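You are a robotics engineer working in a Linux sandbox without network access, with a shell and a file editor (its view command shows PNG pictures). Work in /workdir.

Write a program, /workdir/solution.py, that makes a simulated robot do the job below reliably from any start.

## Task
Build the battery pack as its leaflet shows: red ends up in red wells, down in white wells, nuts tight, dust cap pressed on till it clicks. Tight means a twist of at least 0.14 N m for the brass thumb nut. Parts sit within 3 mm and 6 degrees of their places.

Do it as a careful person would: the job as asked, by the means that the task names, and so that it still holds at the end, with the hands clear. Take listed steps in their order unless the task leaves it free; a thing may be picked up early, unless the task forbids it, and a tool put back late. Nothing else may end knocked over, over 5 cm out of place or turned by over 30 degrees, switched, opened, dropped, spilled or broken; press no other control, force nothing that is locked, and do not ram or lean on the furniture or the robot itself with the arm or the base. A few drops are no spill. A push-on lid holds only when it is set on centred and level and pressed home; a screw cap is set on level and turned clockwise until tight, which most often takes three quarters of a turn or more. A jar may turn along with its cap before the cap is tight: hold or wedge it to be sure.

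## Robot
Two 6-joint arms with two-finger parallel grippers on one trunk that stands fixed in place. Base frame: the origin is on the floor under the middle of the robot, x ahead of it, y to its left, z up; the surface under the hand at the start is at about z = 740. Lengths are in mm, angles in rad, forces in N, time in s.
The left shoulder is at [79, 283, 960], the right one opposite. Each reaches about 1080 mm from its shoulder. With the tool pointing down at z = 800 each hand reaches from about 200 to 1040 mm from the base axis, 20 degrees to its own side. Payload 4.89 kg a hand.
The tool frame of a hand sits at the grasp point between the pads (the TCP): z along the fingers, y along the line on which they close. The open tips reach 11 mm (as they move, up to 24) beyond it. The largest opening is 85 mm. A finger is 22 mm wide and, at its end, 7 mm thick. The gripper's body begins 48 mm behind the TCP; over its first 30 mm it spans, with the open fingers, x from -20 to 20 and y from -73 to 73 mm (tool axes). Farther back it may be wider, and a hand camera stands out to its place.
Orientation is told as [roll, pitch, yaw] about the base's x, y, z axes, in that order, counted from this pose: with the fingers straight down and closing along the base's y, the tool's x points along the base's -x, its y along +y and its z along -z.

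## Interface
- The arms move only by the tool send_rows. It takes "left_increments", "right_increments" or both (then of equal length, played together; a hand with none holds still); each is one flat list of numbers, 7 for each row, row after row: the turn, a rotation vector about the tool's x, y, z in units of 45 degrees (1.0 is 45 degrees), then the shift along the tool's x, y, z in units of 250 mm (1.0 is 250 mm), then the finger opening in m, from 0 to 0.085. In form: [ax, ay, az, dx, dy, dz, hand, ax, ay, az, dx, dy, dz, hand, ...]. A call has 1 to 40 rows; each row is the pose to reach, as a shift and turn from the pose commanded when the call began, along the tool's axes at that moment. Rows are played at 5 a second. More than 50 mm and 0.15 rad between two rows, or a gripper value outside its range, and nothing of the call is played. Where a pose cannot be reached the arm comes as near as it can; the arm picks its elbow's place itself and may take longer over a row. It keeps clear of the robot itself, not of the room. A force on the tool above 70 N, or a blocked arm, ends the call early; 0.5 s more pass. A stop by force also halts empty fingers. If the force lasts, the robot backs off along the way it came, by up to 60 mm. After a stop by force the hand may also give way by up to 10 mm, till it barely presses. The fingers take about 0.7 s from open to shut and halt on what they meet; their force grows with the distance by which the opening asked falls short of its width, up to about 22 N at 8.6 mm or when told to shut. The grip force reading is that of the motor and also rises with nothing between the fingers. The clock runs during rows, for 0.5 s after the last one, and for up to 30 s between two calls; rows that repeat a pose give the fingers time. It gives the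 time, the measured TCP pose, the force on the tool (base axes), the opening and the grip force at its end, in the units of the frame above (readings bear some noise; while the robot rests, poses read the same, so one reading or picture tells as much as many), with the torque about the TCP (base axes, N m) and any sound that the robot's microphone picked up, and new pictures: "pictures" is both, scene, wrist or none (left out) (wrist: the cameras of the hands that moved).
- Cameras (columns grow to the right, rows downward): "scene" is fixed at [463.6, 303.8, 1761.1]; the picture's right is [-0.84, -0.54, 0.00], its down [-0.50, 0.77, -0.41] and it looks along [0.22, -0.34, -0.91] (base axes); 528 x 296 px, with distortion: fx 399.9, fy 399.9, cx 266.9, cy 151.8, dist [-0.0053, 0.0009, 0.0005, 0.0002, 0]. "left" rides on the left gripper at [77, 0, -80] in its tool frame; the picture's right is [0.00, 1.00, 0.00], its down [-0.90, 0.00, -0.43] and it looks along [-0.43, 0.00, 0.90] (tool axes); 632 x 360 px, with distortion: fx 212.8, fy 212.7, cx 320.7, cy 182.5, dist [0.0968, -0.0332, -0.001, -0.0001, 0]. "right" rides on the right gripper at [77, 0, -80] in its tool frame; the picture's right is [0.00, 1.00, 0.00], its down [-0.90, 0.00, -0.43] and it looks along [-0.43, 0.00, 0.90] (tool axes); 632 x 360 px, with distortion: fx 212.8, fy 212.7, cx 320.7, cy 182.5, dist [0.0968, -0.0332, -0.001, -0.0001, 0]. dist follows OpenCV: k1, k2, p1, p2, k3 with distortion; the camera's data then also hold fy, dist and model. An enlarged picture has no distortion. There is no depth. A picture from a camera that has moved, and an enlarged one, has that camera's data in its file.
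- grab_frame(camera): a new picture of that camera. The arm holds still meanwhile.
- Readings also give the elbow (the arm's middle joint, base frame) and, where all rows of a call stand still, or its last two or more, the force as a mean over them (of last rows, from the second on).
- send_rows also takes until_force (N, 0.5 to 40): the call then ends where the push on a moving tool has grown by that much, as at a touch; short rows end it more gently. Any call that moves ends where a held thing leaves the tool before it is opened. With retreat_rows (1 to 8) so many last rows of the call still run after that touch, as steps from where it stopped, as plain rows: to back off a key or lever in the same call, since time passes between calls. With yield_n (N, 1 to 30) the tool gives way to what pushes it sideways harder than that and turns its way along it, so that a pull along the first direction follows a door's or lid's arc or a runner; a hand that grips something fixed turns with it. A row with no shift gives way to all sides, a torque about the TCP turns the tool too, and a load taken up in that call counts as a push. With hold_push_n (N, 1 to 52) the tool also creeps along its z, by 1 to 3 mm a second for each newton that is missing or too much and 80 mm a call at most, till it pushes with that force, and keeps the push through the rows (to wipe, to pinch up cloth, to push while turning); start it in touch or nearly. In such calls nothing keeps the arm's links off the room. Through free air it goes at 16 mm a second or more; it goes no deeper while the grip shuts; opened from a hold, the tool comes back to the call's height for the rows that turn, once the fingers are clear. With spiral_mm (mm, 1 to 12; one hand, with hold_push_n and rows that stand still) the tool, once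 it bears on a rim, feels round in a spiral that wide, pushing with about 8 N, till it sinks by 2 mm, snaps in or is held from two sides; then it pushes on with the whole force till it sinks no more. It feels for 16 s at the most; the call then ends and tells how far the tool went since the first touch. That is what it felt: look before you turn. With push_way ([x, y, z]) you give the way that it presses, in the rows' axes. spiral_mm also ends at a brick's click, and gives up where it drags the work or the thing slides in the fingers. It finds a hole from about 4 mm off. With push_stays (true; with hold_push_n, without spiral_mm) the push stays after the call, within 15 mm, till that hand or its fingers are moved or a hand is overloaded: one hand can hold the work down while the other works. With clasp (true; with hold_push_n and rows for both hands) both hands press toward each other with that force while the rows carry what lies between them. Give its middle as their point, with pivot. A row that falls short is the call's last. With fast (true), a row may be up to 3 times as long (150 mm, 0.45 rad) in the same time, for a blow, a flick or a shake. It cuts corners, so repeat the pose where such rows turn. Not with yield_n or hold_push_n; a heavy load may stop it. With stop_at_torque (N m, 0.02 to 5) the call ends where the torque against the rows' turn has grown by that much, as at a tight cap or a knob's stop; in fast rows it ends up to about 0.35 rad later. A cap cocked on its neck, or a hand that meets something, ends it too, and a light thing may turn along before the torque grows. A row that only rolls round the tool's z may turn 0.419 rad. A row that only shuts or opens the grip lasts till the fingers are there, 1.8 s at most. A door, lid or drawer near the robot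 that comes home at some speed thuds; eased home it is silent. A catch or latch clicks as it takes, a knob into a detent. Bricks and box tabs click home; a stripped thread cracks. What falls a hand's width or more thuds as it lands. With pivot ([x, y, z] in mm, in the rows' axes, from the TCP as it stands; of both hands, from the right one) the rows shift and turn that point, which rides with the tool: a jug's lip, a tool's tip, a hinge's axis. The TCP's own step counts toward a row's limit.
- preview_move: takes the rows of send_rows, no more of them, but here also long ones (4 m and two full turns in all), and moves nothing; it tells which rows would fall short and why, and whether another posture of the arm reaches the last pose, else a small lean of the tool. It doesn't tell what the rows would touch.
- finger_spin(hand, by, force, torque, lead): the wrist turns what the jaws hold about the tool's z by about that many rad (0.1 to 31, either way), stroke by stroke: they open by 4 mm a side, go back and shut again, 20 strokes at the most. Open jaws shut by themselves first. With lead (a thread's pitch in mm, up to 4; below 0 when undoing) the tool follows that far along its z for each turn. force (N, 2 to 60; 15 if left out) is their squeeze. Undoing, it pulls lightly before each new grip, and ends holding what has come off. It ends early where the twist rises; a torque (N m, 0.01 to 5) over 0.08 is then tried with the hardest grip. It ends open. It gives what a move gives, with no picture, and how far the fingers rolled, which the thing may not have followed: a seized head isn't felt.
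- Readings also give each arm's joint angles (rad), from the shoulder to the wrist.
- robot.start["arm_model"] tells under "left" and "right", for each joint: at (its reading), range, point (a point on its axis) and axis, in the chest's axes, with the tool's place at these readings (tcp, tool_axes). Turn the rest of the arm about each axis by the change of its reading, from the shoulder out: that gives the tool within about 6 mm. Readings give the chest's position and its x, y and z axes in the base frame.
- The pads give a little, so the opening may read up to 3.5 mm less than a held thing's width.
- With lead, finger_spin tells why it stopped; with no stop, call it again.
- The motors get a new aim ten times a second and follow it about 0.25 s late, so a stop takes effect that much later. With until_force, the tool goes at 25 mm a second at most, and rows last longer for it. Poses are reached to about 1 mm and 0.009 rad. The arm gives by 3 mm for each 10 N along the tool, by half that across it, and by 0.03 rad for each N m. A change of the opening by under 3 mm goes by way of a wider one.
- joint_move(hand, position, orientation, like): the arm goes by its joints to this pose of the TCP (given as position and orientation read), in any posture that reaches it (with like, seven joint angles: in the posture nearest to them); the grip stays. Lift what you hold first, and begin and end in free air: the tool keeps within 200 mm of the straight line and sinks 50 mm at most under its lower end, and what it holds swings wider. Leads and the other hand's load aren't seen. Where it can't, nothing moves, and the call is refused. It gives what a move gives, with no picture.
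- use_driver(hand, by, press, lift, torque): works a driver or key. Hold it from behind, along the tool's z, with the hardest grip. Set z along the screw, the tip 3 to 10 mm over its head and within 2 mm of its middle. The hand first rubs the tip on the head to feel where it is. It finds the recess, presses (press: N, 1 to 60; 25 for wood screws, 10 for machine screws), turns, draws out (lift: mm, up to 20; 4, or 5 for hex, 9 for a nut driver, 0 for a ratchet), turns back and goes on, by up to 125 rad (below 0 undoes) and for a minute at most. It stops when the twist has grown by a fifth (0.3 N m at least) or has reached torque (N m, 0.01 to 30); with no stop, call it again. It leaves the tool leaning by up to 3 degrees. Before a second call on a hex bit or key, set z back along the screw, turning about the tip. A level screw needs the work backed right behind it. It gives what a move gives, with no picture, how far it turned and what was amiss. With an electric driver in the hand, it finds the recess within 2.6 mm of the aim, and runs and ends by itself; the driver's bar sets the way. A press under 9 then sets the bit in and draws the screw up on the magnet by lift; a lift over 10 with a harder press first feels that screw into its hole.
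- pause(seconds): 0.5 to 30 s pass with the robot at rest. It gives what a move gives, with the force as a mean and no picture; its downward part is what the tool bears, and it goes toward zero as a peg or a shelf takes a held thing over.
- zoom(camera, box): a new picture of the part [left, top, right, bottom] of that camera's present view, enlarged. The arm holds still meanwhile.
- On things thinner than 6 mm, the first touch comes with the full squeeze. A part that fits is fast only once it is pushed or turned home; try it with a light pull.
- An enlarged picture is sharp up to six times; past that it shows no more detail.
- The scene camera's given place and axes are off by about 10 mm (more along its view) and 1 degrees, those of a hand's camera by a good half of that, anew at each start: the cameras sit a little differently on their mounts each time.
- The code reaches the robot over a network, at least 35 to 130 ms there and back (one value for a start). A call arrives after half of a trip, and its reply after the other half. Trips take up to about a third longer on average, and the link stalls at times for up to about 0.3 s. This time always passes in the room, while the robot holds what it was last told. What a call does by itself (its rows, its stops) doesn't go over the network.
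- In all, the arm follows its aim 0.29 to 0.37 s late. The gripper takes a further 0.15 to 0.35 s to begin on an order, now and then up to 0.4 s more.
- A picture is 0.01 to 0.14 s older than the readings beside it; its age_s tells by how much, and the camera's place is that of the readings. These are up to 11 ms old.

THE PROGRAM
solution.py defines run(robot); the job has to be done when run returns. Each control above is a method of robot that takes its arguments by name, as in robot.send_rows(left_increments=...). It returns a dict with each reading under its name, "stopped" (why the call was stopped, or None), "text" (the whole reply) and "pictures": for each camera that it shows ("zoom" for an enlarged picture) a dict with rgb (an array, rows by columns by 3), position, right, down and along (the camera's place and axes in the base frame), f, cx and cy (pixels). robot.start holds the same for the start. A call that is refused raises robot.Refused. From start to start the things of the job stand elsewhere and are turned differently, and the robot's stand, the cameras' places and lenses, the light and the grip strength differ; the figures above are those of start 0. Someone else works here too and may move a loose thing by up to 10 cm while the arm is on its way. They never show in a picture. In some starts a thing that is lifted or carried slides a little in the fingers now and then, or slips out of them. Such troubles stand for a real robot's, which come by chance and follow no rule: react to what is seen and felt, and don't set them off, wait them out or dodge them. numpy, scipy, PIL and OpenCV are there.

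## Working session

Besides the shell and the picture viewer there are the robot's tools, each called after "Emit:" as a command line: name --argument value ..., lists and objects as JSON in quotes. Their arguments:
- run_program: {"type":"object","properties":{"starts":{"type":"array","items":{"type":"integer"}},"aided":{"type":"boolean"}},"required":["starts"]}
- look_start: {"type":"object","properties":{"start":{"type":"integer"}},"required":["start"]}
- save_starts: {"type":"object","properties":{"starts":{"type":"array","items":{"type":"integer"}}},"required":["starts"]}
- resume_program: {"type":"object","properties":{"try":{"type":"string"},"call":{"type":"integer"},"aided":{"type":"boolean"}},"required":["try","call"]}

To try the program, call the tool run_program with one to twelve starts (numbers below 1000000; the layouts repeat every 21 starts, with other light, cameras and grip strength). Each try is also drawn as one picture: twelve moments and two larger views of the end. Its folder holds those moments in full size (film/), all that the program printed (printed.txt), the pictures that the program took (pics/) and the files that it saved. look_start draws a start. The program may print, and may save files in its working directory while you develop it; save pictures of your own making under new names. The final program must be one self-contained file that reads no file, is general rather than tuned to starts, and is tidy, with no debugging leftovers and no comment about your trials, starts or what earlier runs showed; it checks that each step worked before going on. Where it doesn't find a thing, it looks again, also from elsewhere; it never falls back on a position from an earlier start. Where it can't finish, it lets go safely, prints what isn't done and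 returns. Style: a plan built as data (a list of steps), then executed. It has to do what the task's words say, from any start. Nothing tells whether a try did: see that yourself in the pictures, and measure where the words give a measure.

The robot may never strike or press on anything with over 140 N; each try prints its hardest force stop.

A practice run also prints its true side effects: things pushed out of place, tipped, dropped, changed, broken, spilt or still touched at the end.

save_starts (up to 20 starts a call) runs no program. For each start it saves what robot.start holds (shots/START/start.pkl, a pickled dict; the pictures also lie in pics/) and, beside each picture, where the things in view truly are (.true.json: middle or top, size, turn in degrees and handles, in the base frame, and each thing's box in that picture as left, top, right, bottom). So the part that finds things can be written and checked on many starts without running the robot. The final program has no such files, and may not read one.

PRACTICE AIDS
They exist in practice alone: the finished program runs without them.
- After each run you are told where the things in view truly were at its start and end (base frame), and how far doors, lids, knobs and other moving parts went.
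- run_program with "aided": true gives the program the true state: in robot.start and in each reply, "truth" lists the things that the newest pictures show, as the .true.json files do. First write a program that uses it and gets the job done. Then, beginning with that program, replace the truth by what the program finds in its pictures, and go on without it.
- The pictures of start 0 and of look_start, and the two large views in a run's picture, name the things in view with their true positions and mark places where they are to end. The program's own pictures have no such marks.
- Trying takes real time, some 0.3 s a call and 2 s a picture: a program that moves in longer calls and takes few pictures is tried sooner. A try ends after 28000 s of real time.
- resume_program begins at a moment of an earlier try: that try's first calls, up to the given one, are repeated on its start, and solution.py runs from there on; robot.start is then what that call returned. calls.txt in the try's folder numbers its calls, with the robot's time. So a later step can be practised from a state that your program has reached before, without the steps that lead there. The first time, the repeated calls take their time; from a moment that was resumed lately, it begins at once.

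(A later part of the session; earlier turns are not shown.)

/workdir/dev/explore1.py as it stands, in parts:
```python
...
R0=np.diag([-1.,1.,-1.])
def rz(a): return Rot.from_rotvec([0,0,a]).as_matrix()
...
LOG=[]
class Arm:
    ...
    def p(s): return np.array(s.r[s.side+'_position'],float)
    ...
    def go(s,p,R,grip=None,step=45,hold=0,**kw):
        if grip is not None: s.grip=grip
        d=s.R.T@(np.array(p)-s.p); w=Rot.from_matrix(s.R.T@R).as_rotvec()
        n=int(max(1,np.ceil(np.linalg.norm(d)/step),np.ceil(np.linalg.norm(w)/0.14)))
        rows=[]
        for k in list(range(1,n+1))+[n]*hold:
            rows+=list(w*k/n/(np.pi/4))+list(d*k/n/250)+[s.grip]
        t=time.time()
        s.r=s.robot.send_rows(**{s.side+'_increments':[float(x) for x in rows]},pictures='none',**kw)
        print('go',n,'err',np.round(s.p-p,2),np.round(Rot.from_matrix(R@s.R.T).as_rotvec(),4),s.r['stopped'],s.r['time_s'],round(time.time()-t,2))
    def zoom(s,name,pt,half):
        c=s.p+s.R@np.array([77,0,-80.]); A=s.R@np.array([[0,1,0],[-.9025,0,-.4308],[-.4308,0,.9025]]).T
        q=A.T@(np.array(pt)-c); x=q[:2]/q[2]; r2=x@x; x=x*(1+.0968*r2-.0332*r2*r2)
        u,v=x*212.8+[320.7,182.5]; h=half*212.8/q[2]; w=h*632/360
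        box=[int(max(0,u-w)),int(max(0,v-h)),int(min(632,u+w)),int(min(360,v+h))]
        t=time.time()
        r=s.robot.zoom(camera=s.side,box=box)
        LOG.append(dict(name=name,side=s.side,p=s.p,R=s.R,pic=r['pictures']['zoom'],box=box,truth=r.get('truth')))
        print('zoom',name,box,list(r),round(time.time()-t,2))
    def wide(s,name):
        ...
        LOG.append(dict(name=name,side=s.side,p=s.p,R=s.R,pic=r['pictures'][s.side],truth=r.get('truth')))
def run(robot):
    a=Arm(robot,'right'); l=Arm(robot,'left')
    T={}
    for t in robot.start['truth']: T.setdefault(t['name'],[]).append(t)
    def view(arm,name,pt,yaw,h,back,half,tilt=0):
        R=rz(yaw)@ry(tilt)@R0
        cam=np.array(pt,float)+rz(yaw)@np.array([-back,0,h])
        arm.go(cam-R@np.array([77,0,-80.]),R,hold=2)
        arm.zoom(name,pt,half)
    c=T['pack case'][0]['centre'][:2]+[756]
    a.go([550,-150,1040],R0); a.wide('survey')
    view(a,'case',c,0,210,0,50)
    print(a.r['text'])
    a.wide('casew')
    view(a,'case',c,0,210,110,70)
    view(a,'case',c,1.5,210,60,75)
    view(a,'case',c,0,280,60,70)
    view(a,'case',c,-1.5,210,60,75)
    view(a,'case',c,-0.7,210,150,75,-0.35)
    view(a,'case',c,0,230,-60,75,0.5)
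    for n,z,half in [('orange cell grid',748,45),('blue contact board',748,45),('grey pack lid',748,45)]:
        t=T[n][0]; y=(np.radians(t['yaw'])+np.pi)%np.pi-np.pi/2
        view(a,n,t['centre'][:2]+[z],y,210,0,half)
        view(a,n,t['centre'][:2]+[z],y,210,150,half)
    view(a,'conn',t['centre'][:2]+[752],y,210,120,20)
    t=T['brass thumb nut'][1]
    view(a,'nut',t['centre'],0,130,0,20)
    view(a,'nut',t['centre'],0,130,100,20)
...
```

Emit:
run_program --starts '[0]' --aided true

```text
start 0: the program ran to its end; ended at 84 s after 61 calls; force stops 0; side effects: none; picture: runs/005_start0/film.png
truly, at the start (base frame, mm): pack case middle [592.0, -43.0, 793.0], turned -91.0 degrees; purple cell middle [705.0, 77.0, 775.0], turned 111.0 degrees; purple cell middle [647.0, 202.0, 780.0], turned -40.0 degrees; purple cell middle [921.0, 244.0, 775.0], turned -111.0 degrees; purple cell middle [699.0, 254.0, 780.0], turned 60.0 degrees; purple cell middle [804.0, -11.0, 775.0], turned 31.0 degrees; purple cell middle [699.0, -34.0, 775.0], turned 39.0 degrees; green monitor board middle [857.0, 269.0, 777.0], turned -85.0 degrees; white sleeve middle [761.0, 32.0, 756.0], turned 12.0 degrees; white sleeve middle [800.0, 97.0, 756.0], turned -84.0 degrees; orange cell grid middle [718.0, -152.0, 744.0], turned -103.0 degrees; blue contact board middle [744.0, -332.0, 744.0], turned 40.0 degrees; grey pack lid middle [590.0, -225.0, 748.0], turned 33.0 degrees; brass thumb nut middle [854.0, -117.0, 746.0], turned 68.0 degrees; brass thumb nut middle [615.0, -323.0, 746.0], turned 56.0 degrees; red dust cap middle [681.0, 34.0, 747.0], turned 137.0 degrees
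truly, at the end (base frame, mm): pack case middle [592.0, -43.0, 793.0], turned -91.0 degrees; purple cell middle [705.0, 77.0, 775.0], turned 111.0 degrees; purple cell middle [647.0, 202.0, 780.0], turned -40.0 degrees; purple cell middle [921.0, 244.0, 775.0], turned -111.0 degrees; purple cell middle [699.0, 254.0, 780.0], turned 60.0 degrees; purple cell middle [804.0, -11.0, 775.0], turned 31.0 degrees; purple cell middle [699.0, -34.0, 775.0], turned 39.0 degrees; green monitor board middle [857.0, 269.0, 777.0], turned -85.0 degrees; white sleeve middle [761.0, 32.0, 756.0], turned 12.0 degrees; white sleeve middle [800.0, 97.0, 756.0], turned -84.0 degrees; orange cell grid middle [718.0, -152.0, 744.0], turned -103.0 degrees; blue contact board middle [744.0, -332.0, 744.0], turned 40.0 degrees; grey pack lid middle [590.0, -225.0, 748.0], turned 33.0 degrees; brass thumb nut middle [854.0, -117.0, 746.0], turned 68.0 degrees; red dust cap middle [681.0, 34.0, 747.0], turned 137.0 degrees; green propeller middle [713.0, 368.0, 745.0], turned -90.0 degrees
low [600, -50, 940] 0 10 0 err [ 0.3  0.  -0.6] [0 0 0] 26.4
slow [600, -50, 950] 0 10 0 err [ 0.1 -0.2 -0.3] [0 0 0] 29.1
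slow [600, -50, 940] 0 10 0 err [ 0.1  0.2 -0.5] [0 0 0] 31.9
slow [600, -50, 950] 0 10 0 err [0.6 0.6 0.2] [0 0 0] 34.6
slow [600, -50, 940] 0 10 0 err [-0.1  0.1  0.2] [0 0 0] 37.4
slow [600, -50, 950] 0 10 0 err [-0.2 -0.1  0.3] [0 0 0] 40.2
hold [600, -50, 940] 0 2 4 err [-0.3  0.   0.1] [0 0 0] 42.1
hold [600, -50, 950] 0 2 4 err [-0.3 -0.3 -0.3] [0 0 0] 44.1
hold [600, -50, 940] 0 2 4 err [-0.2 -0.1 -0.6] [0 0 0] 46.0
hold [600, -50, 950] 0 2 4 err [-0.4 -0.2 -0.4] [0 0 0] 48.0
hold [600, -50, 940] 0 2 4 err [ 0.2  0.  -0.3] [0 0 0] 50.0
hold [600, -50, 950] 0 2 4 err [-0.2 -0.1 -0.2] [0 0 0] 51.9
until [600, -50, 940] 0 3 0 err [0.1 0.1 0. ] [0 0 0] 53.3
until [600, -50, 950] 0 3 0 err [-0.3  0.  -0.3] [0 0 0] 54.7
until [600, -50, 940] 0 3 0 err [0.2 0.  0. ] [0 0 0] 56.0
until [600, -50, 950] 0 3 0 err [-0.5  0.  -0.6] [0 0 0] 57.4
until [600, -50, 940] 0 3 0 err [ 0.1 -0.2 -0.1] [0 0 0] 58.8
until [600, -50, 950] 0 3 0 err [-0.8  0.4 -0.1] [0 0 0] 60.1
yaw [600, -50, 950] 1.0 8 0 err [-0.3 -0.1 -0.2] [1 2 0] 62.5
zero [600, -50, 950] 1.0 1 0 err [-0.4 -0.1 -0.1] [1 2 0] 63.5
zero [600, -50, 950] 1.0 1 0 err [-0.4 -0.1 -0.2] [1 2 0] 64.5
zero [600, -50, 950] 1.0 1 0 err [-0.4 -0.1 -0.2] [1 2 0] 65.4
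updown [600, -50, 940] 1.0 1 0 err [-0.4  0.6 -0.4] [1 2 0] 66.4
updown [600, -50, 950] 1.0 1 0 err [-0.8  0.5 -0.1] [1 2 0] 67.4
updown [600, -50, 940] 1.0 1 0 err [-0.2  0.6  0. ] [1 2 0] 68.3
updown [600, -50, 950] 1.0 1 0 err [-0.4  0.3 -0.6] [1 2 0] 69.3
updown [600, -50, 940] 1.0 1 0 err [-0.1  0.4  0.1] [1 2 0] 70.3
updown [600, -50, 950] 1.0 1 0 err [-0.3  0.6 -0.7] [1 2 0] 71.2
wig [600, -50, 950] 1.02 1 0 err [-0.5  0.4 -0.1] [ 1  2 -4] 72.2
wig [600, -50, 950] 1.0 1 0 err [-0.5  0.4 -0.1] [1 2 0] 73.2
wig [600, -50, 950] 1.02 1 0 err [-0.5  0.4 -0.1] [ 1  2 -4] 74.2
wig [600, -50, 950] 1.0 1 0 err [ 0.1 -0.5  0.2] [1 2 0] 75.1
wig [600, -50, 950] 1.02 1 0 err [-0.4  0.3  0. ] [ 1  2 -4] 76.1
wig [600, -50, 950] 1.0 1 0 err [ 0.2 -0.7  0. ] [1 2 0] 77.0
far [600, -50, 910] 1.0 2 0 err [ 1.   0.7 -0.2] [1 2 0] 78.2
far [600, -50, 950] 1.0 2 0 err [0.5 0.3 0. ] [ 1  2 -2] 79.4
far [600, -50, 910] 1.0 2 0 err [0.7 0.2 0. ] [ 1  2 -2] 80.6
far [600, -50, 950] 1.0 2 0 err [ 0.4  0.  -0.4] [ 1  2 -2] 81.7
far [600, -50, 910] 1.0 2 0 err [0.5 0.8 0.9] [1 2 0] 82.9
far [600, -50, 950] 1.0 2 0 err [-0.1  0.3  1.1] [ 1  2 -2] 84.0
```

```bash
cd /workdir; R=$(ls -d runs/* | tail -1); echo $R; head -30 $R/printed.txt
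```

```text
runs/005_start0
 [600, -50, 950] 0 7 0 err [ 0.4 -0.2 -0.7] [-3  2  0] 2.2
zero [600, -50, 950] 0 1 0 err [ 0.5 -0.7 -0.3] [0 0 0] 3.1
zero [600, -50, 950] 0 1 0 err [ 0.5 -0.7 -0.3] [0 0 0] 4.1
zero [600, -50, 950] 0 1 0 err [ 0.5 -0.7 -0.3] [0 0 0] 5.1
zero [600, -50, 950] 0 1 0 err [ 0.5 -0.7 -0.3] [0 0 0] 6.1
zerohold [600, -50, 950] 0 1 5 err [ 0.5 -0.7 -0.3] [0 0 0] 8.0
zerohold [600, -50, 950] 0 1 5 err [ 0.5 -0.7 -0.3] [0 0 0] 10.0
creep [600, -49.7, 950] 0 1 0 err [ 0.5 -1.  -0.3] [0 0 0] 11.0
creep [600, -49.4, 950] 0 1 0 err [-0.1 -0.5 -0.3] [0 0 0] 11.9
creep [600, -49.1, 950] 0 1 0 err [ 0.  -0.8 -0.3] [0 0 0] 12.9
creep [600, -48.8, 950] 0 1 0 err [ 0.3  0.4 -0.4] [0 0 0] 13.9
creep [600, -48.5, 950] 0 1 0 err [ 0.4  0.1 -0.3] [0 0 0] 14.8
creep [600, -48.2, 950] 0 1 0 err [ 0.4 -0.2 -0.3] [0 0 0] 15.8
creep [600, -47.9, 950] 0 1 0 err [ 0.4 -0.5 -0.3] [0 0 0] 16.8
creep [600, -47.6, 950] 0 1 0 err [-0.1 -0.2 -0.2] [0 0 0] 17.8
updown [600, -50, 940] 0 1 0 err [ 0.3 -0.1  0.2] [0 0 0] 18.7
updown [600, -50, 950] 0 1 0 err [ 0.1 -0.2  0. ] [0 0 0] 19.7
updown [600, -50, 940] 0 1 0 err [ 0.2 -0.1  0. ] [0 0 0] 20.7
updown [600, -50, 950] 0 1 0 err [ 0.  -0.2  0.1] [0 0 0] 21.6
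updown [600, -50, 940] 0 1 0 err [ 0.1  0.  -0.1] [0 0 0] 22.6
updown [600, -50, 950] 0 1 0 err [-0.2 -0.3 -0.3] [0 0 0] 23.6
slow [600, -50, 940] 0 10 0 err [ 0.3  0.  -0.6] [0 0 0] 26.4
slow [600, -50, 950] 0 10 0 err [ 0.1 -0.2 -0.3] [0 0 0] 29.1
slow [600, -50, 940] 0 10 0 err [ 0.1  0.2 -0.5] [0 0 0] 31.9
slow [600, -50, 950] 0 10 0 err [0.6 0.6 0.2] [0 0 0] 34.6
slow [600, -50, 940] 0 10 0 err [-0.1  0.1  0.2] [0 0 0] 37.4
slow [600, -50, 950] 0 10 0 err [-0.2 -0.1  0.3] [0 0 0] 40.2
hold [600, -50, 940] 0 2 4 err [-0.3  0.   0.1] [0 0 0] 42.1
hold [600, -50, 950] 0 2 4 err [-0.3 -0.3 -0.3] [0 0 0] 44.1
hold [600, -50, 940] 0 2 4 err [-0.2 -0.1 -0.6] [0 0 0] 46.0
```

```bash
cd /workdir
python3 - <<'EOF'
import pickle,numpy as np
d=pickle.load(open('shots/0/start.pkl','rb'));p=d['pictures']['scene']
A=np.array([p['right'],p['down'],p['along']]).T;c=p['position']
def ray(u,v): return A@np.array([(u-p['cx'])/p['f'],(v-p['cy'])/p['f'],1])
def at(u,v,z): r=ray(u,v);return np.round(c+r*(z-c[2])/r[2])
print(at(228,97,740),at(116,192,740))
for z in(900,940,960,980,1000): print(z,at(183,1,z),at(38,113,z))
EOF
python3 - <<'EOF'
src=open('dev/explore1.py').read().split('def run(robot):')[0]
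src=src.replace("print('zoom',name,box,list(r),round(time.time()-t,2))","pass").replace("print('go',n,'err',np.round(s.p-p,2),np.round(Rot.from_matrix(R@s.R.T).as_rotvec(),4),s.r['stopped'],s.r['time_s'],round(time.time()-t,2))","if s.r['stopped'] or np.linalg.norm(s.p-p)>3: print(s.side,p,s.p,s.r['stopped'])")
src+='''
def run(robot):
    H={'right':Arm(robot,'right'),'left':Arm(robot,'left')}
    c=[t for t in robot.start['truth'] if t['name']=='pack case'][0]['centre'][:2]+[760]
    H['right'].go([480,-450,1060],R0)
    for side,s in(('left',1),('right',-1)):
        a=H[side]
        for x,y in ((560,330),(800,330),(800,110),(560,110)):
            a.go([x,s*y,1040],R0)
            box=[96,0,536,250]
            r=robot.zoom(camera=side,box=box)
            LOG.append(dict(name='survey',side=side,p=a.p,R=a.R,pic=r['pictures']['zoom'],box=box,truth=r.get('truth')))
        for yaw,back,h in ((0,90,300),(0,20,220),(1.2,90,225),(-1.2,90,225)):
            R=rz(yaw)@R0
            cam=np.array(c,float)+rz(yaw)@np.array([-back,0,h])
            a.go(cam-R@np.array([77,0,-80.]),R)
            a.zoom('case',c,75)
        a.go([480,s*450,1060],R0)
    pickle.dump(LOG,open('log.pkl','wb'))
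'''
open('solution.py','w').write(src)
EOF
```

```text
[ 905. -163.  740.] [985. 242. 740.]
900 [1125. -280.  900.] [1202.  202.  900.]
940 [1095. -253.  940.] [1167.  207.  940.]
960 [1079. -239.  960.] [1150.  209.  960.]
980 [1064. -225.  980.] [1133.  211.  980.]
1000 [1048. -212. 1000.] [1116.  214. 1000.]
```

```bash
cd /workdir; sed -i 's/((560,330),(800,330),(800,110),(560,110))/((540,330),(780,330),(780,110),(540,110))/; s/a.go(\[x,s\*y,1040\],R0)/a.go([x,s*y,1050],R0)/' solution.py
```

```text
(no output)
```

Emit:
run_program --starts '[0,1,2,3,4,5,6,7,8,9]' --aided true

```text
start 0: the program ran to its end; ended at 47 s after 35 calls; force stops 0; side effects: none; picture: runs/006_start0/film.png
truly, at the start (base frame, mm): pack case middle [592.0, -43.0, 793.0], turned -91.0 degrees; purple cell middle [705.0, 77.0, 775.0], turned 111.0 degrees; purple cell middle [647.0, 202.0, 780.0], turned -40.0 degrees; purple cell middle [921.0, 244.0, 775.0], turned -111.0 degrees; purple cell middle [699.0, 254.0, 780.0], turned 60.0 degrees; purple cell middle [804.0, -11.0, 775.0], turned 31.0 degrees; purple cell middle [699.0, -34.0, 775.0], turned 39.0 degrees; green monitor board middle [857.0, 269.0, 777.0], turned -85.0 degrees; white sleeve middle [761.0, 32.0, 756.0], turned 12.0 degrees; white sleeve middle [800.0, 97.0, 756.0], turned -84.0 degrees; orange cell grid middle [718.0, -152.0, 744.0], turned -103.0 degrees; blue contact board middle [744.0, -332.0, 744.0], turned 40.0 degrees; grey pack lid middle [590.0, -225.0, 748.0], turned 33.0 degrees; brass thumb nut middle [854.0, -117.0, 746.0], turned 68.0 degrees; brass thumb nut middle [615.0, -323.0, 746.0], turned 56.0 degrees; red dust cap middle [681.0, 34.0, 747.0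], turned 137.0 degrees
truly, at the end (base frame, mm): pack case middle [592.0, -43.0, 793.0], turned -91.0 degrees; purple cell middle [705.0, 77.0, 775.0], turned 111.0 degrees; purple cell middle [647.0, 202.0, 780.0], turned -40.0 degrees; purple cell middle [921.0, 244.0, 775.0], turned -111.0 degrees; purple cell middle [699.0, 254.0, 780.0], turned 60.0 degrees; purple cell middle [804.0, -11.0, 775.0], turned 31.0 degrees; purple cell middle [699.0, -34.0, 775.0], turned 39.0 degrees; green monitor board middle [857.0, 269.0, 777.0], turned -85.0 degrees; white sleeve middle [761.0, 32.0, 756.0], turned 12.0 degrees; white sleeve middle [800.0, 97.0, 756.0], turned -84.0 degrees; orange cell grid middle [718.0, -152.0, 744.0], turned -103.0 degrees; blue contact board middle [744.0, -332.0, 744.0], turned 40.0 degrees; grey pack lid middle [590.0, -225.0, 748.0], turned 33.0 degrees; brass thumb nut middle [854.0, -117.0, 746.0], turned 68.0 degrees; brass thumb nut middle [615.0, -323.0, 746.0], turned 56.0 degrees; red dust cap middle [681.0, 34.0, 747.0], turned 137.0 degrees
left [480, 450, 1060] [ 477.8  448.3 1061.2] None
right [540, -110, 1050] [ 539.9 -113.2 1049.2] None

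start 1: the program ran to its end; ended at 47 s after 35 calls; force stops 0; side effects: none; picture: runs/006_start1/film.png
truly, at the start (base frame, mm): pack case middle [807.0, -30.0, 793.0], turned 14.0 degrees; purple cell middle [731.0, 71.0, 775.0], turned 57.0 degrees; purple cell middle [686.0, 211.0, 780.0], turned -41.0 degrees; purple cell middle [617.0, 248.0, 775.0], turned 127.0 degrees; purple cell middle [739.0, 262.0, 780.0], turned 59.0 degrees; purple cell middle [804.0, 59.0, 775.0], turned 38.0 degrees; purple cell middle [631.0, 98.0, 775.0], turned 0.0 degrees; green monitor board middle [851.0, 251.0, 777.0], turned -101.0 degrees; white sleeve middle [791.0, 291.0, 756.0], turned -146.0 degrees; white sleeve middle [678.0, 91.0, 756.0], turned 20.0 degrees; orange cell grid middle [658.0, -210.0, 744.0], turned -22.0 degrees; blue contact board middle [626.0, -18.0, 744.0], turned 176.0 degrees; grey pack lid middle [822.0, -145.0, 748.0], turned -159.0 degrees; brass thumb nut middle [624.0, -316.0, 746.0], turned -166.0 degrees; brass thumb nut middle [778.0, -391.0, 746.0], turned 64.0 degrees; red dust cap middle [824.0, -328.0, 747.0], turned -62.0 degrees
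truly, at the end (base frame, mm): pack case middle [807.0, -30.0, 793.0], turned 14.0 degrees; purple cell middle [731.0, 71.0, 775.0], turned 57.0 degrees; purple cell middle [686.0, 211.0, 780.0], turned -41.0 degrees; purple cell middle [617.0, 248.0, 775.0], turned 127.0 degrees; purple cell middle [739.0, 262.0, 780.0], turned 59.0 degrees; purple cell middle [804.0, 59.0, 775.0], turned 38.0 degrees; purple cell middle [631.0, 98.0, 775.0], turned 0.0 degrees; green monitor board middle [851.0, 251.0, 777.0], turned -101.0 degrees; white sleeve middle [791.0, 291.0, 756.0], turned -146.0 degrees; white sleeve middle [678.0, 91.0, 756.0], turned 20.0 degrees; orange cell grid middle [658.0, -210.0, 744.0], turned -22.0 degrees; blue contact board middle [626.0, -18.0, 744.0], turned 176.0 degrees; grey pack lid middle [822.0, -145.0, 748.0], turned -159.0 degrees; brass thumb nut middle [624.0, -316.0, 746.0], turned -166.0 degrees; brass thumb nut middle [778.0, -391.0, 746.0], turned 64.0 degrees; red dust cap middle [824.0, -328.0, 747.0], turned -62.0 degrees
left [780, 110, 1050] [ 781.9  106.2 1051.5] None
left [794. -30. 980.] [792.2 -27.3 975.2] None
left [864. -30. 900.] [839.9 -29.4 929.1] None
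left [802.28934919 -42.11650812 905.        ] [803.2 -40.2 900.4] None
left [480, 450, 1060] [ 477.   449.3 1059.8] None
right [780, -330, 1050] [ 783.  -331.  1048.1] None
right [540, -110, 1050] [ 536.  -109.  1049.2] None
right [480, -450, 1060] [ 480.4 -448.5 1062.7] None

start 2: the program ran to its end; ended at 48 s after 35 calls; force stops 0; side effects: none; picture: runs/006_start2/film.png
truly, at the start (base frame, mm): pack case middle [637.0, -16.0, 793.0], turned -170.0 degrees; purple cell middle [823.0, -39.0, 775.0], turned -93.0 degrees; purple cell middle [701.0, 212.0, 780.0], turned -13.0 degrees; purple cell middle [963.0, 249.0, 775.0], turned 121.0 degrees; purple cell middle [723.0, 282.0, 780.0], turned 87.0 degrees; purple cell middle [749.0, 61.0, 775.0], turned -92.0 degrees; purple cell middle [846.0, 313.0, 775.0], turned -142.0 degrees; green monitor board middle [842.0, 236.0, 777.0], turned -84.0 degrees; white sleeve middle [802.0, 3.0, 756.0], turned -20.0 degrees; white sleeve middle [626.0, 50.0, 756.0], turned 89.0 degrees; orange cell grid middle [649.0, -166.0, 744.0], turned -89.0 degrees; blue contact board middle [807.0, -195.0, 744.0], turned -110.0 degrees; grey pack lid middle [901.0, -161.0, 748.0], turned -93.0 degrees; brass thumb nut middle [933.0, -306.0, 746.0], turned 169.0 degrees; brass thumb nut middle [584.0, -157.0, 746.0], turned -178.0 degrees; red dust cap middle [672.0, -364.0, 747.0], turned -94.0 degrees
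truly, at the end (base frame, mm): pack case middle [637.0, -16.0, 793.0], turned -170.0 degrees; purple cell middle [823.0, -39.0, 775.0], turned -93.0 degrees; purple cell middle [701.0, 212.0, 780.0], turned -13.0 degrees; purple cell middle [963.0, 249.0, 775.0], turned 121.0 degrees; purple cell middle [723.0, 282.0, 780.0], turned 87.0 degrees; purple cell middle [749.0, 61.0, 775.0], turned -92.0 degrees; purple cell middle [846.0, 313.0, 775.0], turned -142.0 degrees; green monitor board middle [842.0, 236.0, 777.0], turned -84.0 degrees; white sleeve middle [802.0, 3.0, 756.0], turned -20.0 degrees; white sleeve middle [626.0, 50.0, 756.0], turned 89.0 degrees; orange cell grid middle [649.0, -166.0, 744.0], turned -89.0 degrees; blue contact board middle [807.0, -195.0, 744.0], turned -110.0 degrees; grey pack lid middle [901.0, -161.0, 748.0], turned -93.0 degrees; brass thumb nut middle [933.0, -306.0, 746.0], turned 169.0 degrees; brass thumb nut middle [584.0, -157.0, 746.0], turned -178.0 degrees; red dust cap middle [672.0, -364.0, 747.0], turned -94.0 degrees
right [480, -450, 1060] [ 475.9 -448.4 1063.5] None
left [780, 110, 1050] [ 781.5  107.1 1050.3] None
left [540, 110, 1050] [ 541.4  113.  1047.9] None
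left [624. -16. 980.] [619.5 -16.6 980.9] None
left [480, 450, 1060] [ 478.1  446.6 1058.9] None
right [540, -330, 1050] [ 545.6 -332.7 1044.7] None
right [780, -330, 1050] [ 776.6 -330.7 1051.3] None
right [780, -110, 1050] [ 778.3 -107.1 1052.1] None
right [540, -110, 1050] [ 544.4 -109.9 1047.7] None
right [624. -16. 980.] [625.1 -20.1 980.8] None
right [694. -16. 900.] [689.8 -12.4 899.4] None
right [632.28934919 -28.11650812 905.        ] [634.3 -30.3 905.9] None
right [632.28934919  -3.88349188 905.        ] [ 6.309e+02 -9.000e-01  9.046e+02] None

start 3: the program ran to its end; ended at 50 s after 35 calls; force stops 0; side effects: none; picture: runs/006_start3/film.png
truly, at the start (base frame, mm): pack case middle [655.0, 44.0, 793.0], turned -87.0 degrees; purple cell middle [636.0, -62.0, 775.0], turned 105.0 degrees; purple cell middle [596.0, 239.0, 780.0], turned -39.0 degrees; purple cell middle [482.0, 293.0, 775.0], turned -97.0 degrees; purple cell middle [647.0, 292.0, 780.0], turned 61.0 degrees; purple cell middle [565.0, 21.0, 775.0], turned 90.0 degrees; purple cell middle [763.0, 59.0, 775.0], turned -66.0 degrees; green monitor board middle [720.0, 316.0, 777.0], turned -92.0 degrees; white sleeve middle [769.0, 234.0, 756.0], turned 38.0 degrees; white sleeve middle [423.0, 221.0, 756.0], turned -110.0 degrees; orange cell grid middle [537.0, -92.0, 744.0], turned -93.0 degrees; blue contact board middle [737.0, -90.0, 744.0], turned -171.0 degrees; grey pack lid middle [909.0, -261.0, 748.0], turned 95.0 degrees; brass thumb nut middle [786.0, -288.0, 746.0], turned -161.0 degrees; brass thumb nut middle [591.0, -242.0, 746.0], turned 88.0 degrees; red dust cap middle [579.0, -320.0, 747.0], turned 132.0 degrees
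truly, at the end (base frame, mm): pack case middle [655.0, 44.0, 793.0], turned -87.0 degrees; purple cell middle [636.0, -62.0, 775.0], turned 105.0 degrees; purple cell middle [596.0, 239.0, 780.0], turned -39.0 degrees; purple cell middle [482.0, 293.0, 775.0], turned -97.0 degrees; purple cell middle [647.0, 292.0, 780.0], turned 61.0 degrees; purple cell middle [565.0, 21.0, 775.0], turned 90.0 degrees; purple cell middle [763.0, 59.0, 775.0], turned -66.0 degrees; green monitor board middle [720.0, 316.0, 777.0], turned -92.0 degrees; white sleeve middle [769.0, 234.0, 756.0], turned 38.0 degrees; white sleeve middle [423.0, 221.0, 756.0], turned -110.0 degrees; orange cell grid middle [537.0, -92.0, 744.0], turned -93.0 degrees; blue contact board middle [737.0, -90.0, 744.0], turned -171.0 degrees; grey pack lid middle [909.0, -261.0, 748.0], turned 95.0 degrees; brass thumb nut middle [786.0, -288.0, 746.0], turned -161.0 degrees; brass thumb nut middle [591.0, -242.0, 746.0], turned 88.0 degrees; red dust cap middle [579.0, -320.0, 747.0], turned 132.0 degrees
right [480, -450, 1060] [ 481.5 -451.4 1062.6] None
left [780, 330, 1050] [ 780.5  327.6 1052.3] None
left [780, 110, 1050] [ 775.2  118.3 1048. ] None
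left [540, 110, 1050] [ 541.9  104.1 1052.4] None
left [642.  44. 980.] [644.2  45.4 977.1] None
right [540, -330, 1050] [ 537.9 -330.2 1047.7] None
right [780, -330, 1050] [ 783.2 -328.5 1048.9] None
right [780, -110, 1050] [ 776.3 -109.6 1050. ] None
right [642.  44. 980.] [641.2  42.2 977. ] None
right [650.28934919  31.88349188 905.        ] [649.1  35.3 907.7] None
right [480, -450, 1060] [ 483.  -449.  1057.9] None

start 4: the program ran to its end; ended at 45 s after 35 calls; force stops 0; side effects: none; picture: runs/006_start4/film.png
truly, at the start (base frame, mm): pack case middle [718.0, 31.0, 793.0], turned 1.0 degrees; purple cell middle [707.0, 112.0, 775.0], turned -105.0 degrees; purple cell middle [534.0, 288.0, 780.0], turned -23.0 degrees; purple cell middle [604.0, -20.0, 775.0], turned -120.0 degrees; purple cell middle [569.0, 353.0, 780.0], turned 77.0 degrees; purple cell middle [729.0, 225.0, 775.0], turned 43.0 degrees; purple cell middle [765.0, 128.0, 775.0], turned 86.0 degrees; green monitor board middle [745.0, 375.0, 777.0], turned -91.0 degrees; white sleeve middle [504.0, 121.0, 756.0], turned 96.0 degrees; white sleeve middle [692.0, -41.0, 756.0], turned 114.0 degrees; orange cell grid middle [477.0, -153.0, 744.0], turned -142.0 degrees; blue contact board middle [716.0, -146.0, 744.0], turned -122.0 degrees; grey pack lid middle [855.0, -215.0, 748.0], turned -137.0 degrees; brass thumb nut middle [634.0, 173.0, 746.0], turned 105.0 degrees; brass thumb nut middle [512.0, -60.0, 746.0], turned 89.0 degrees; red dust cap middle [637.0, -268.0, 747.0], turned 171.0 degrees
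truly, at the end (base frame, mm): pack case middle [718.0, 31.0, 793.0], turned 1.0 degrees; purple cell middle [707.0, 112.0, 775.0], turned -105.0 degrees; purple cell middle [534.0, 288.0, 780.0], turned -23.0 degrees; purple cell middle [604.0, -20.0, 775.0], turned -120.0 degrees; purple cell middle [569.0, 353.0, 780.0], turned 77.0 degrees; purple cell middle [729.0, 225.0, 775.0], turned 43.0 degrees; purple cell middle [765.0, 128.0, 775.0], turned 86.0 degrees; green monitor board middle [745.0, 375.0, 777.0], turned -91.0 degrees; white sleeve middle [504.0, 121.0, 756.0], turned 96.0 degrees; white sleeve middle [692.0, -41.0, 756.0], turned 114.0 degrees; orange cell grid middle [477.0, -153.0, 744.0], turned -142.0 degrees; blue contact board middle [716.0, -146.0, 744.0], turned -122.0 degrees; grey pack lid middle [855.0, -215.0, 748.0], turned -137.0 degrees; brass thumb nut middle [634.0, 173.0, 746.0], turned 105.0 degrees; brass thumb nut middle [512.0, -60.0, 746.0], turned 89.0 degrees; red dust cap middle [637.0, -268.0, 747.0], turned 171.0 degrees
right [780, -110, 1050] [ 780.1 -108.  1047.5] None

start 5: the program ran to its end; ended at 48 s after 35 calls; force stops 0; side effects: none; picture: runs/006_start5/film.png
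truly, at the start (base frame, mm): pack case middle [704.0, -35.0, 793.0], turned -125.0 degrees; purple cell middle [538.0, -12.0, 775.0], turned -18.0 degrees; purple cell middle [555.0, 164.0, 780.0], turned -65.0 degrees; purple cell middle [583.0, -77.0, 775.0], turned -43.0 degrees; purple cell middle [624.0, 189.0, 780.0], turned 35.0 degrees; purple cell middle [614.0, 14.0, 775.0], turned -102.0 degrees; purple cell middle [756.0, 142.0, 775.0], turned -6.0 degrees; green monitor board middle [849.0, 194.0, 777.0], turned -97.0 degrees; white sleeve middle [702.0, 236.0, 756.0], turned -96.0 degrees; white sleeve middle [683.0, 74.0, 756.0], turned 52.0 degrees; orange cell grid middle [688.0, -430.0, 744.0], turned -113.0 degrees; blue contact board middle [676.0, -210.0, 744.0], turned -105.0 degrees; grey pack lid middle [829.0, -220.0, 748.0], turned -87.0 degrees; brass thumb nut middle [874.0, -343.0, 746.0], turned 91.0 degrees; brass thumb nut middle [820.0, -41.0, 746.0], turned -110.0 degrees; red dust cap middle [481.0, -385.0, 747.0], turned 10.0 degrees
truly, at the end (base frame, mm): pack case middle [704.0, -35.0, 793.0], turned -125.0 degrees; purple cell middle [538.0, -12.0, 775.0], turned -18.0 degrees; purple cell middle [555.0, 164.0, 780.0], turned -65.0 degrees; purple cell middle [583.0, -77.0, 775.0], turned -43.0 degrees; purple cell middle [624.0, 189.0, 780.0], turned 35.0 degrees; purple cell middle [614.0, 14.0, 775.0], turned -102.0 degrees; purple cell middle [756.0, 142.0, 775.0], turned -6.0 degrees; green monitor board middle [849.0, 194.0, 777.0], turned -97.0 degrees; white sleeve middle [702.0, 236.0, 756.0], turned -96.0 degrees; white sleeve middle [683.0, 74.0, 756.0], turned 52.0 degrees; orange cell grid middle [688.0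, -430.0, 744.0], turned -113.0 degrees; blue contact board middle [676.0, -210.0, 744.0], turned -105.0 degrees; grey pack lid middle [829.0, -220.0, 748.0], turned -87.0 degrees; brass thumb nut middle [874.0, -343.0, 746.0], turned 91.0 degrees; brass thumb nut middle [820.0, -41.0, 746.0], turned -110.0 degrees; red dust cap middle [481.0, -385.0, 747.0], turned 10.0 degrees
left [540, 110, 1050] [ 538.   111.3 1046.6] None
left [691. -35. 980.] [694.1 -37.3 982.6] None
right [780, -330, 1050] [ 781.2 -333.1 1052.4] None
right [780, -110, 1050] [ 783.8 -107.1 1050.9] None
right [691. -35. 980.] [687.7 -34.1 980. ] None
right [761. -35. 900.] [764.  -37.2 899.7] None

start 6: the program ran to its end; ended at 46 s after 35 calls; force stops 0; side effects: none; picture: runs/006_start6/film.png
truly, at the start (base frame, mm): pack case middle [705.0, 33.0, 793.0], turned 143.0 degrees; purple cell middle [829.0, -27.0, 775.0], turned -102.0 degrees; purple cell middle [692.0, 200.0, 780.0], turned -40.0 degrees; purple cell middle [472.0, 149.0, 775.0], turned 35.0 degrees; purple cell middle [744.0, 252.0, 780.0], turned 60.0 degrees; purple cell middle [604.0, 117.0, 775.0], turned 122.0 degrees; purple cell middle [762.0, 307.0, 775.0], turned 20.0 degrees; green monitor board middle [895.0, 266.0, 777.0], turned -70.0 degrees; white sleeve middle [567.0, 254.0, 756.0], turned -119.0 degrees; white sleeve middle [845.0, -153.0, 756.0], turned -93.0 degrees; orange cell grid middle [710.0, -151.0, 744.0], turned 111.0 degrees; blue contact board middle [659.0, -367.0, 744.0], turned -83.0 degrees; grey pack lid middle [811.0, -367.0, 748.0], turned -153.0 degrees; brass thumb nut middle [779.0, -275.0, 746.0], turned -53.0 degrees; brass thumb nut middle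 [592.0, -257.0, 746.0], turned -177.0 degrees; red dust cap middle [589.0, -66.0, 747.0], turned -5.0 degrees
truly, at the end (base frame, mm): pack case middle [705.0, 33.0, 793.0], turned 143.0 degrees; purple cell middle [829.0, -27.0, 775.0], turned -102.0 degrees; purple cell middle [692.0, 200.0, 780.0], turned -40.0 degrees; purple cell middle [472.0, 149.0, 775.0], turned 35.0 degrees; purple cell middle [744.0, 252.0, 780.0], turned 60.0 degrees; purple cell middle [604.0, 117.0, 775.0], turned 122.0 degrees; purple cell middle [762.0, 307.0, 775.0], turned 20.0 degrees; green monitor board middle [895.0, 266.0, 777.0], turned -70.0 degrees; white sleeve middle [567.0, 254.0, 756.0], turned -119.0 degrees; white sleeve middle [845.0, -153.0, 756.0], turned -93.0 degrees; orange cell grid middle [710.0, -151.0, 744.0], turned 111.0 degrees; blue contact board middle [659.0, -367.0, 744.0], turned -83.0 degrees; grey pack lid middle [811.0, -367.0, 748.0], turned -153.0 degrees; brass thumb nut middle [779.0, -275.0, 746.0], turned -53.0 degrees; brass thumb nut middle [592.0, -257.0, 746.0], turned -177.0 degrees; red dust cap middle [589.0, -66.0, 747.0], turned -5.0 degrees
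left [780, 330, 1050] [ 779.4  331.4 1047.3] None
left [780, 110, 1050] [ 777.1  109.  1053.7] None
left [540, 110, 1050] [ 541.1  109.4 1046.8] None
left [692.  33. 980.] [695.6  31.9 982.3] None
left [480, 450, 1060] [ 482.9  449.2 1062. ] None
right [780, -110, 1050] [ 778.1 -108.1 1051.5] None
right [762.  33. 900.] [763.1  35.6 902.3] None
right [480, -450, 1060] [ 483.1 -452.  1058.2] None

start 7: the program ran to its end; ended at 43 s after 35 calls; force stops 0; side effects: none; picture: runs/006_start7/film.png
truly, at the start (base frame, mm): pack case middle [467.0, 54.0, 793.0], turned -65.0 degrees; purple cell middle [687.0, 264.0, 775.0], turned -65.0 degrees; purple cell middle [637.0, 101.0, 780.0], turned -39.0 degrees; purple cell middle [763.0, 51.0, 775.0], turned -15.0 degrees; purple cell middle [688.0, 154.0, 780.0], turned 61.0 degrees; purple cell middle [533.0, -53.0, 775.0], turned 21.0 degrees; purple cell middle [778.0, -104.0, 775.0], turned -40.0 degrees; green monitor board middle [832.0, 208.0, 777.0], turned -69.0 degrees; white sleeve middle [775.0, -50.0, 756.0], turned 114.0 degrees; white sleeve middle [942.0, 217.0, 756.0], turned -147.0 degrees; orange cell grid middle [567.0, -311.0, 744.0], turned 76.0 degrees; blue contact board middle [769.0, -396.0, 744.0], turned -5.0 degrees; grey pack lid middle [746.0, -213.0, 748.0], turned 132.0 degrees; brass thumb nut middle [699.0, -73.0, 746.0], turned 29.0 degrees; brass thumb nut middle [610.0, -141.0, 746.0], turned 118.0 degrees; red dust cap middle [842.0, -60.0, 747.0], turned 168.0 degrees
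truly, at the end (base frame, mm): pack case middle [467.0, 54.0, 793.0], turned -65.0 degrees; purple cell middle [687.0, 264.0, 775.0], turned -65.0 degrees; purple cell middle [637.0, 101.0, 780.0], turned -39.0 degrees; purple cell middle [763.0, 51.0, 775.0], turned -15.0 degrees; purple cell middle [688.0, 154.0, 780.0], turned 61.0 degrees; purple cell middle [533.0, -53.0, 775.0], turned 21.0 degrees; purple cell middle [778.0, -104.0, 775.0], turned -40.0 degrees; green monitor board middle [832.0, 208.0, 777.0], turned -69.0 degrees; white sleeve middle [775.0, -50.0, 756.0], turned 114.0 degrees; white sleeve middle [942.0, 217.0, 756.0], turned -147.0 degrees; orange cell grid middle [567.0, -311.0, 744.0], turned 76.0 degrees; blue contact board middle [769.0, -396.0, 744.0], turned -5.0 degrees; grey pack lid middle [746.0, -213.0, 748.0], turned 132.0 degrees; brass thumb nut middle [699.0, -73.0, 746.0], turned 29.0 degrees; brass thumb nut middle [610.0, -141.0, 746.0], turned 118.0 degrees; red dust cap middle [842.0, -60.0, 747.0], turned 168.0 degrees
left [780, 330, 1050] [ 781.5  328.  1052. ] None
left [480, 450, 1060] [ 475.9  449.6 1060.3] None
right [540, -330, 1050] [ 538.1 -332.5 1048. ] None
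right [780, -110, 1050] [ 783.6 -110.6 1050.6] None
right [540, -110, 1050] [ 536.7 -109.7 1049.5] None
right [480, -450, 1060] [ 477.1 -446.9 1059.5] None

start 8: the program ran to its end; ended at 46 s after 35 calls; force stops 0; side effects: none; picture: runs/006_start8/film.png
truly, at the start (base frame, mm): pack case middle [696.0, 107.0, 793.0], turned 16.0 degrees; purple cell middle [817.0, 113.0, 775.0], turned -167.0 degrees; purple cell middle [751.0, 317.0, 780.0], turned -55.0 degrees; purple cell middle [1041.0, 423.0, 775.0], turned 123.0 degrees; purple cell middle [815.0, 354.0, 780.0], turned 45.0 degrees; purple cell middle [926.0, 56.0, 775.0], turned -146.0 degrees; purple cell middle [819.0, 164.0, 775.0], turned -101.0 degrees; green monitor board middle [901.0, 392.0, 777.0], turned -87.0 degrees; white sleeve middle [825.0, 57.0, 756.0], turned -164.0 degrees; white sleeve middle [904.0, 134.0, 756.0], turned 180.0 degrees; orange cell grid middle [791.0, -92.0, 744.0], turned 128.0 degrees; blue contact board middle [961.0, -46.0, 744.0], turned 73.0 degrees; grey pack lid middle [925.0, -297.0, 748.0], turned -145.0 degrees; brass thumb nut middle [832.0, 0.0, 746.0], turned 3.0 degrees; brass thumb nut middle [879.0, 59.0, 746.0], turned 157.0 degrees; red dust cap middle [885.0, -85.0, 747.0], turned 9.0 degrees
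truly, at the end (base frame, mm): pack case middle [696.0, 107.0, 793.0], turned 16.0 degrees; purple cell middle [817.0, 113.0, 775.0], turned -167.0 degrees; purple cell middle [751.0, 317.0, 780.0], turned -55.0 degrees; purple cell middle [1041.0, 423.0, 775.0], turned 123.0 degrees; purple cell middle [815.0, 354.0, 780.0], turned 45.0 degrees; purple cell middle [926.0, 56.0, 775.0], turned -146.0 degrees; purple cell middle [819.0, 164.0, 775.0], turned -101.0 degrees; green monitor board middle [901.0, 392.0, 777.0], turned -87.0 degrees; white sleeve middle [825.0, 57.0, 756.0], turned -164.0 degrees; white sleeve middle [904.0, 134.0, 756.0], turned 180.0 degrees; orange cell grid middle [791.0, -92.0, 744.0], turned 128.0 degrees; blue contact board middle [961.0, -46.0, 744.0], turned 73.0 degrees; grey pack lid middle [925.0, -297.0, 748.0], turned -145.0 degrees; brass thumb nut middle [832.0, 0.0, 746.0], turned 3.0 degrees; brass thumb nut middle [879.0, 59.0, 746.0], turned 157.0 degrees; red dust cap middle [885.0, -85.0, 747.0], turned 9.0 degrees
right [480, -450, 1060] [ 482.7 -447.7 1059.5] None
left [780, 330, 1050] [ 783.1  330.  1049.6] None
left [540, 110, 1050] [ 542.   108.3 1046.9] None
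left [683. 107. 980.] [680.1 107.5 981.3] None
left [753. 107. 900.] [752.4 104.9 902.7] None
right [540, -330, 1050] [ 543.  -329.3 1046.8] None
right [780, -330, 1050] [ 775.3 -334.  1054.4] None
right [683. 107. 980.] [685.1 109.7 979.9] None
right [753. 107. 900.] [749.3 106.5 902.4] None
right [480, -450, 1060] [ 477.7 -453.3 1058.7] None

start 9: the program ran to its end; ended at 46 s after 35 calls; force stops 0; side effects: none; picture: runs/006_start9/film.png
truly, at the start (base frame, mm): pack case middle [531.0, -43.0, 793.0], turned -112.0 degrees; purple cell middle [703.0, 273.0, 775.0], turned -7.0 degrees; purple cell middle [583.0, 144.0, 780.0], turned -19.0 degrees; purple cell middle [751.0, -76.0, 775.0], turned 19.0 degrees; purple cell middle [613.0, 211.0, 780.0], turned 81.0 degrees; purple cell middle [637.0, -79.0, 775.0], turned -28.0 degrees; purple cell middle [616.0, -130.0, 775.0], turned -105.0 degrees; green monitor board middle [731.0, 169.0, 777.0], turned -97.0 degrees; white sleeve middle [832.0, 249.0, 756.0], turned 135.0 degrees; white sleeve middle [740.0, 235.0, 756.0], turned 33.0 degrees; orange cell grid middle [666.0, -427.0, 744.0], turned -88.0 degrees; blue contact board middle [481.0, -189.0, 744.0], turned 154.0 degrees; grey pack lid middle [685.0, -208.0, 748.0], turned -95.0 degrees; brass thumb nut middle [720.0, -299.0, 746.0], turned -11.0 degrees; brass thumb nut middle [593.0, -303.0, 746.0], turned -179.0 degrees; red dust cap middle [661.0, -324.0, 747.0], turned -22.0 degrees
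truly, at the end (base frame, mm): pack case middle [531.0, -43.0, 793.0], turned -112.0 degrees; purple cell middle [703.0, 273.0, 775.0], turned -7.0 degrees; purple cell middle [583.0, 144.0, 780.0], turned -19.0 degrees; purple cell middle [751.0, -76.0, 775.0], turned 19.0 degrees; purple cell middle [613.0, 211.0, 780.0], turned 81.0 degrees; purple cell middle [637.0, -79.0, 775.0], turned -28.0 degrees; purple cell middle [616.0, -130.0, 775.0], turned -105.0 degrees; green monitor board middle [731.0, 169.0, 777.0], turned -97.0 degrees; white sleeve middle [832.0, 249.0, 756.0], turned 135.0 degrees; white sleeve middle [740.0, 235.0, 756.0], turned 33.0 degrees; orange cell grid middle [666.0, -427.0, 744.0], turned -88.0 degrees; blue contact board middle [481.0, -189.0, 744.0], turned 154.0 degrees; grey pack lid middle [685.0, -208.0, 748.0], turned -95.0 degrees; brass thumb nut middle [720.0, -299.0, 746.0], turned -11.0 degrees; brass thumb nut middle [593.0, -303.0, 746.0], turned -179.0 degrees; red dust cap middle [661.0, -324.0, 747.0], turned -22.0 degrees
left [780, 110, 1050] [ 782.4  108.  1050.5] None
left [540, 110, 1050] [ 539.6  112.4 1047.4] None
left [518. -43. 980.] [515.9 -40.9 983.7] None
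left [588. -43. 900.] [590.1 -48.3 898. ] None
left [526.28934919 -55.11650812 905.        ] [524.  -51.8 904. ] None
right [780, -330, 1050] [ 777.7 -332.5 1050.6] None
right [780, -110, 1050] [ 779.7 -107.3 1046.7] None
right [540, -110, 1050] [ 542.9 -111.  1055.3] None
right [518. -43. 980.] [516.3 -45.9 981.9] None
right [480, -450, 1060] [ 479.4 -452.8 1062.9] None
```

```bash
cd /workdir; ls runs; cat runs/00[6-9]*/printed.txt runs/01*/printed.txt | head
```

```text
001_start0
003_start0
004_start0
005_start0
006_start0
006_start1
006_start2
006_start3
006_start4
006_start5
006_start6
006_start7
006_start8
006_start9
left [480, 450, 1060] [ 477.8  448.3 1061.2] None
right [540, -110, 1050] [ 539.9 -113.2 1049.2] None
left [780, 110, 1050] [ 781.9  106.2 1051.5] None
left [794. -30. 980.] [792.2 -27.3 975.2] None
left [864. -30. 900.] [839.9 -29.4 929.1] None
left [802.28934919 -42.11650812 905.        ] [803.2 -40.2 900.4] None
left [480, 450, 1060] [ 477.   449.3 1059.8] None
right [780, -330, 1050] [ 783.  -331.  1048.1] None
right [540, -110, 1050] [ 536.  -109.  1049.2] None
right [480, -450, 1060] [ 480.4 -448.5 1062.7] Nonecat: 'runs/01*/printed.txt': No such file or directory
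```

```bash
cd /workdir
python3 - <<'EOF'
import pickle,numpy as np
from PIL import Image
ims=[]
for s in (8,3,6):
    L=pickle.load(open(f'runs/006_start{s}/log.pkl','rb'))
    S=[e for e in L if e['name']=='survey']
    ims.append(np.hstack([S[k]['pic']['rgb'][:357,:630] for k in (1,3,6)]))
Image.fromarray(np.vstack(ims)).save('v/a.png')
EOF
```

```text
(no output)
```

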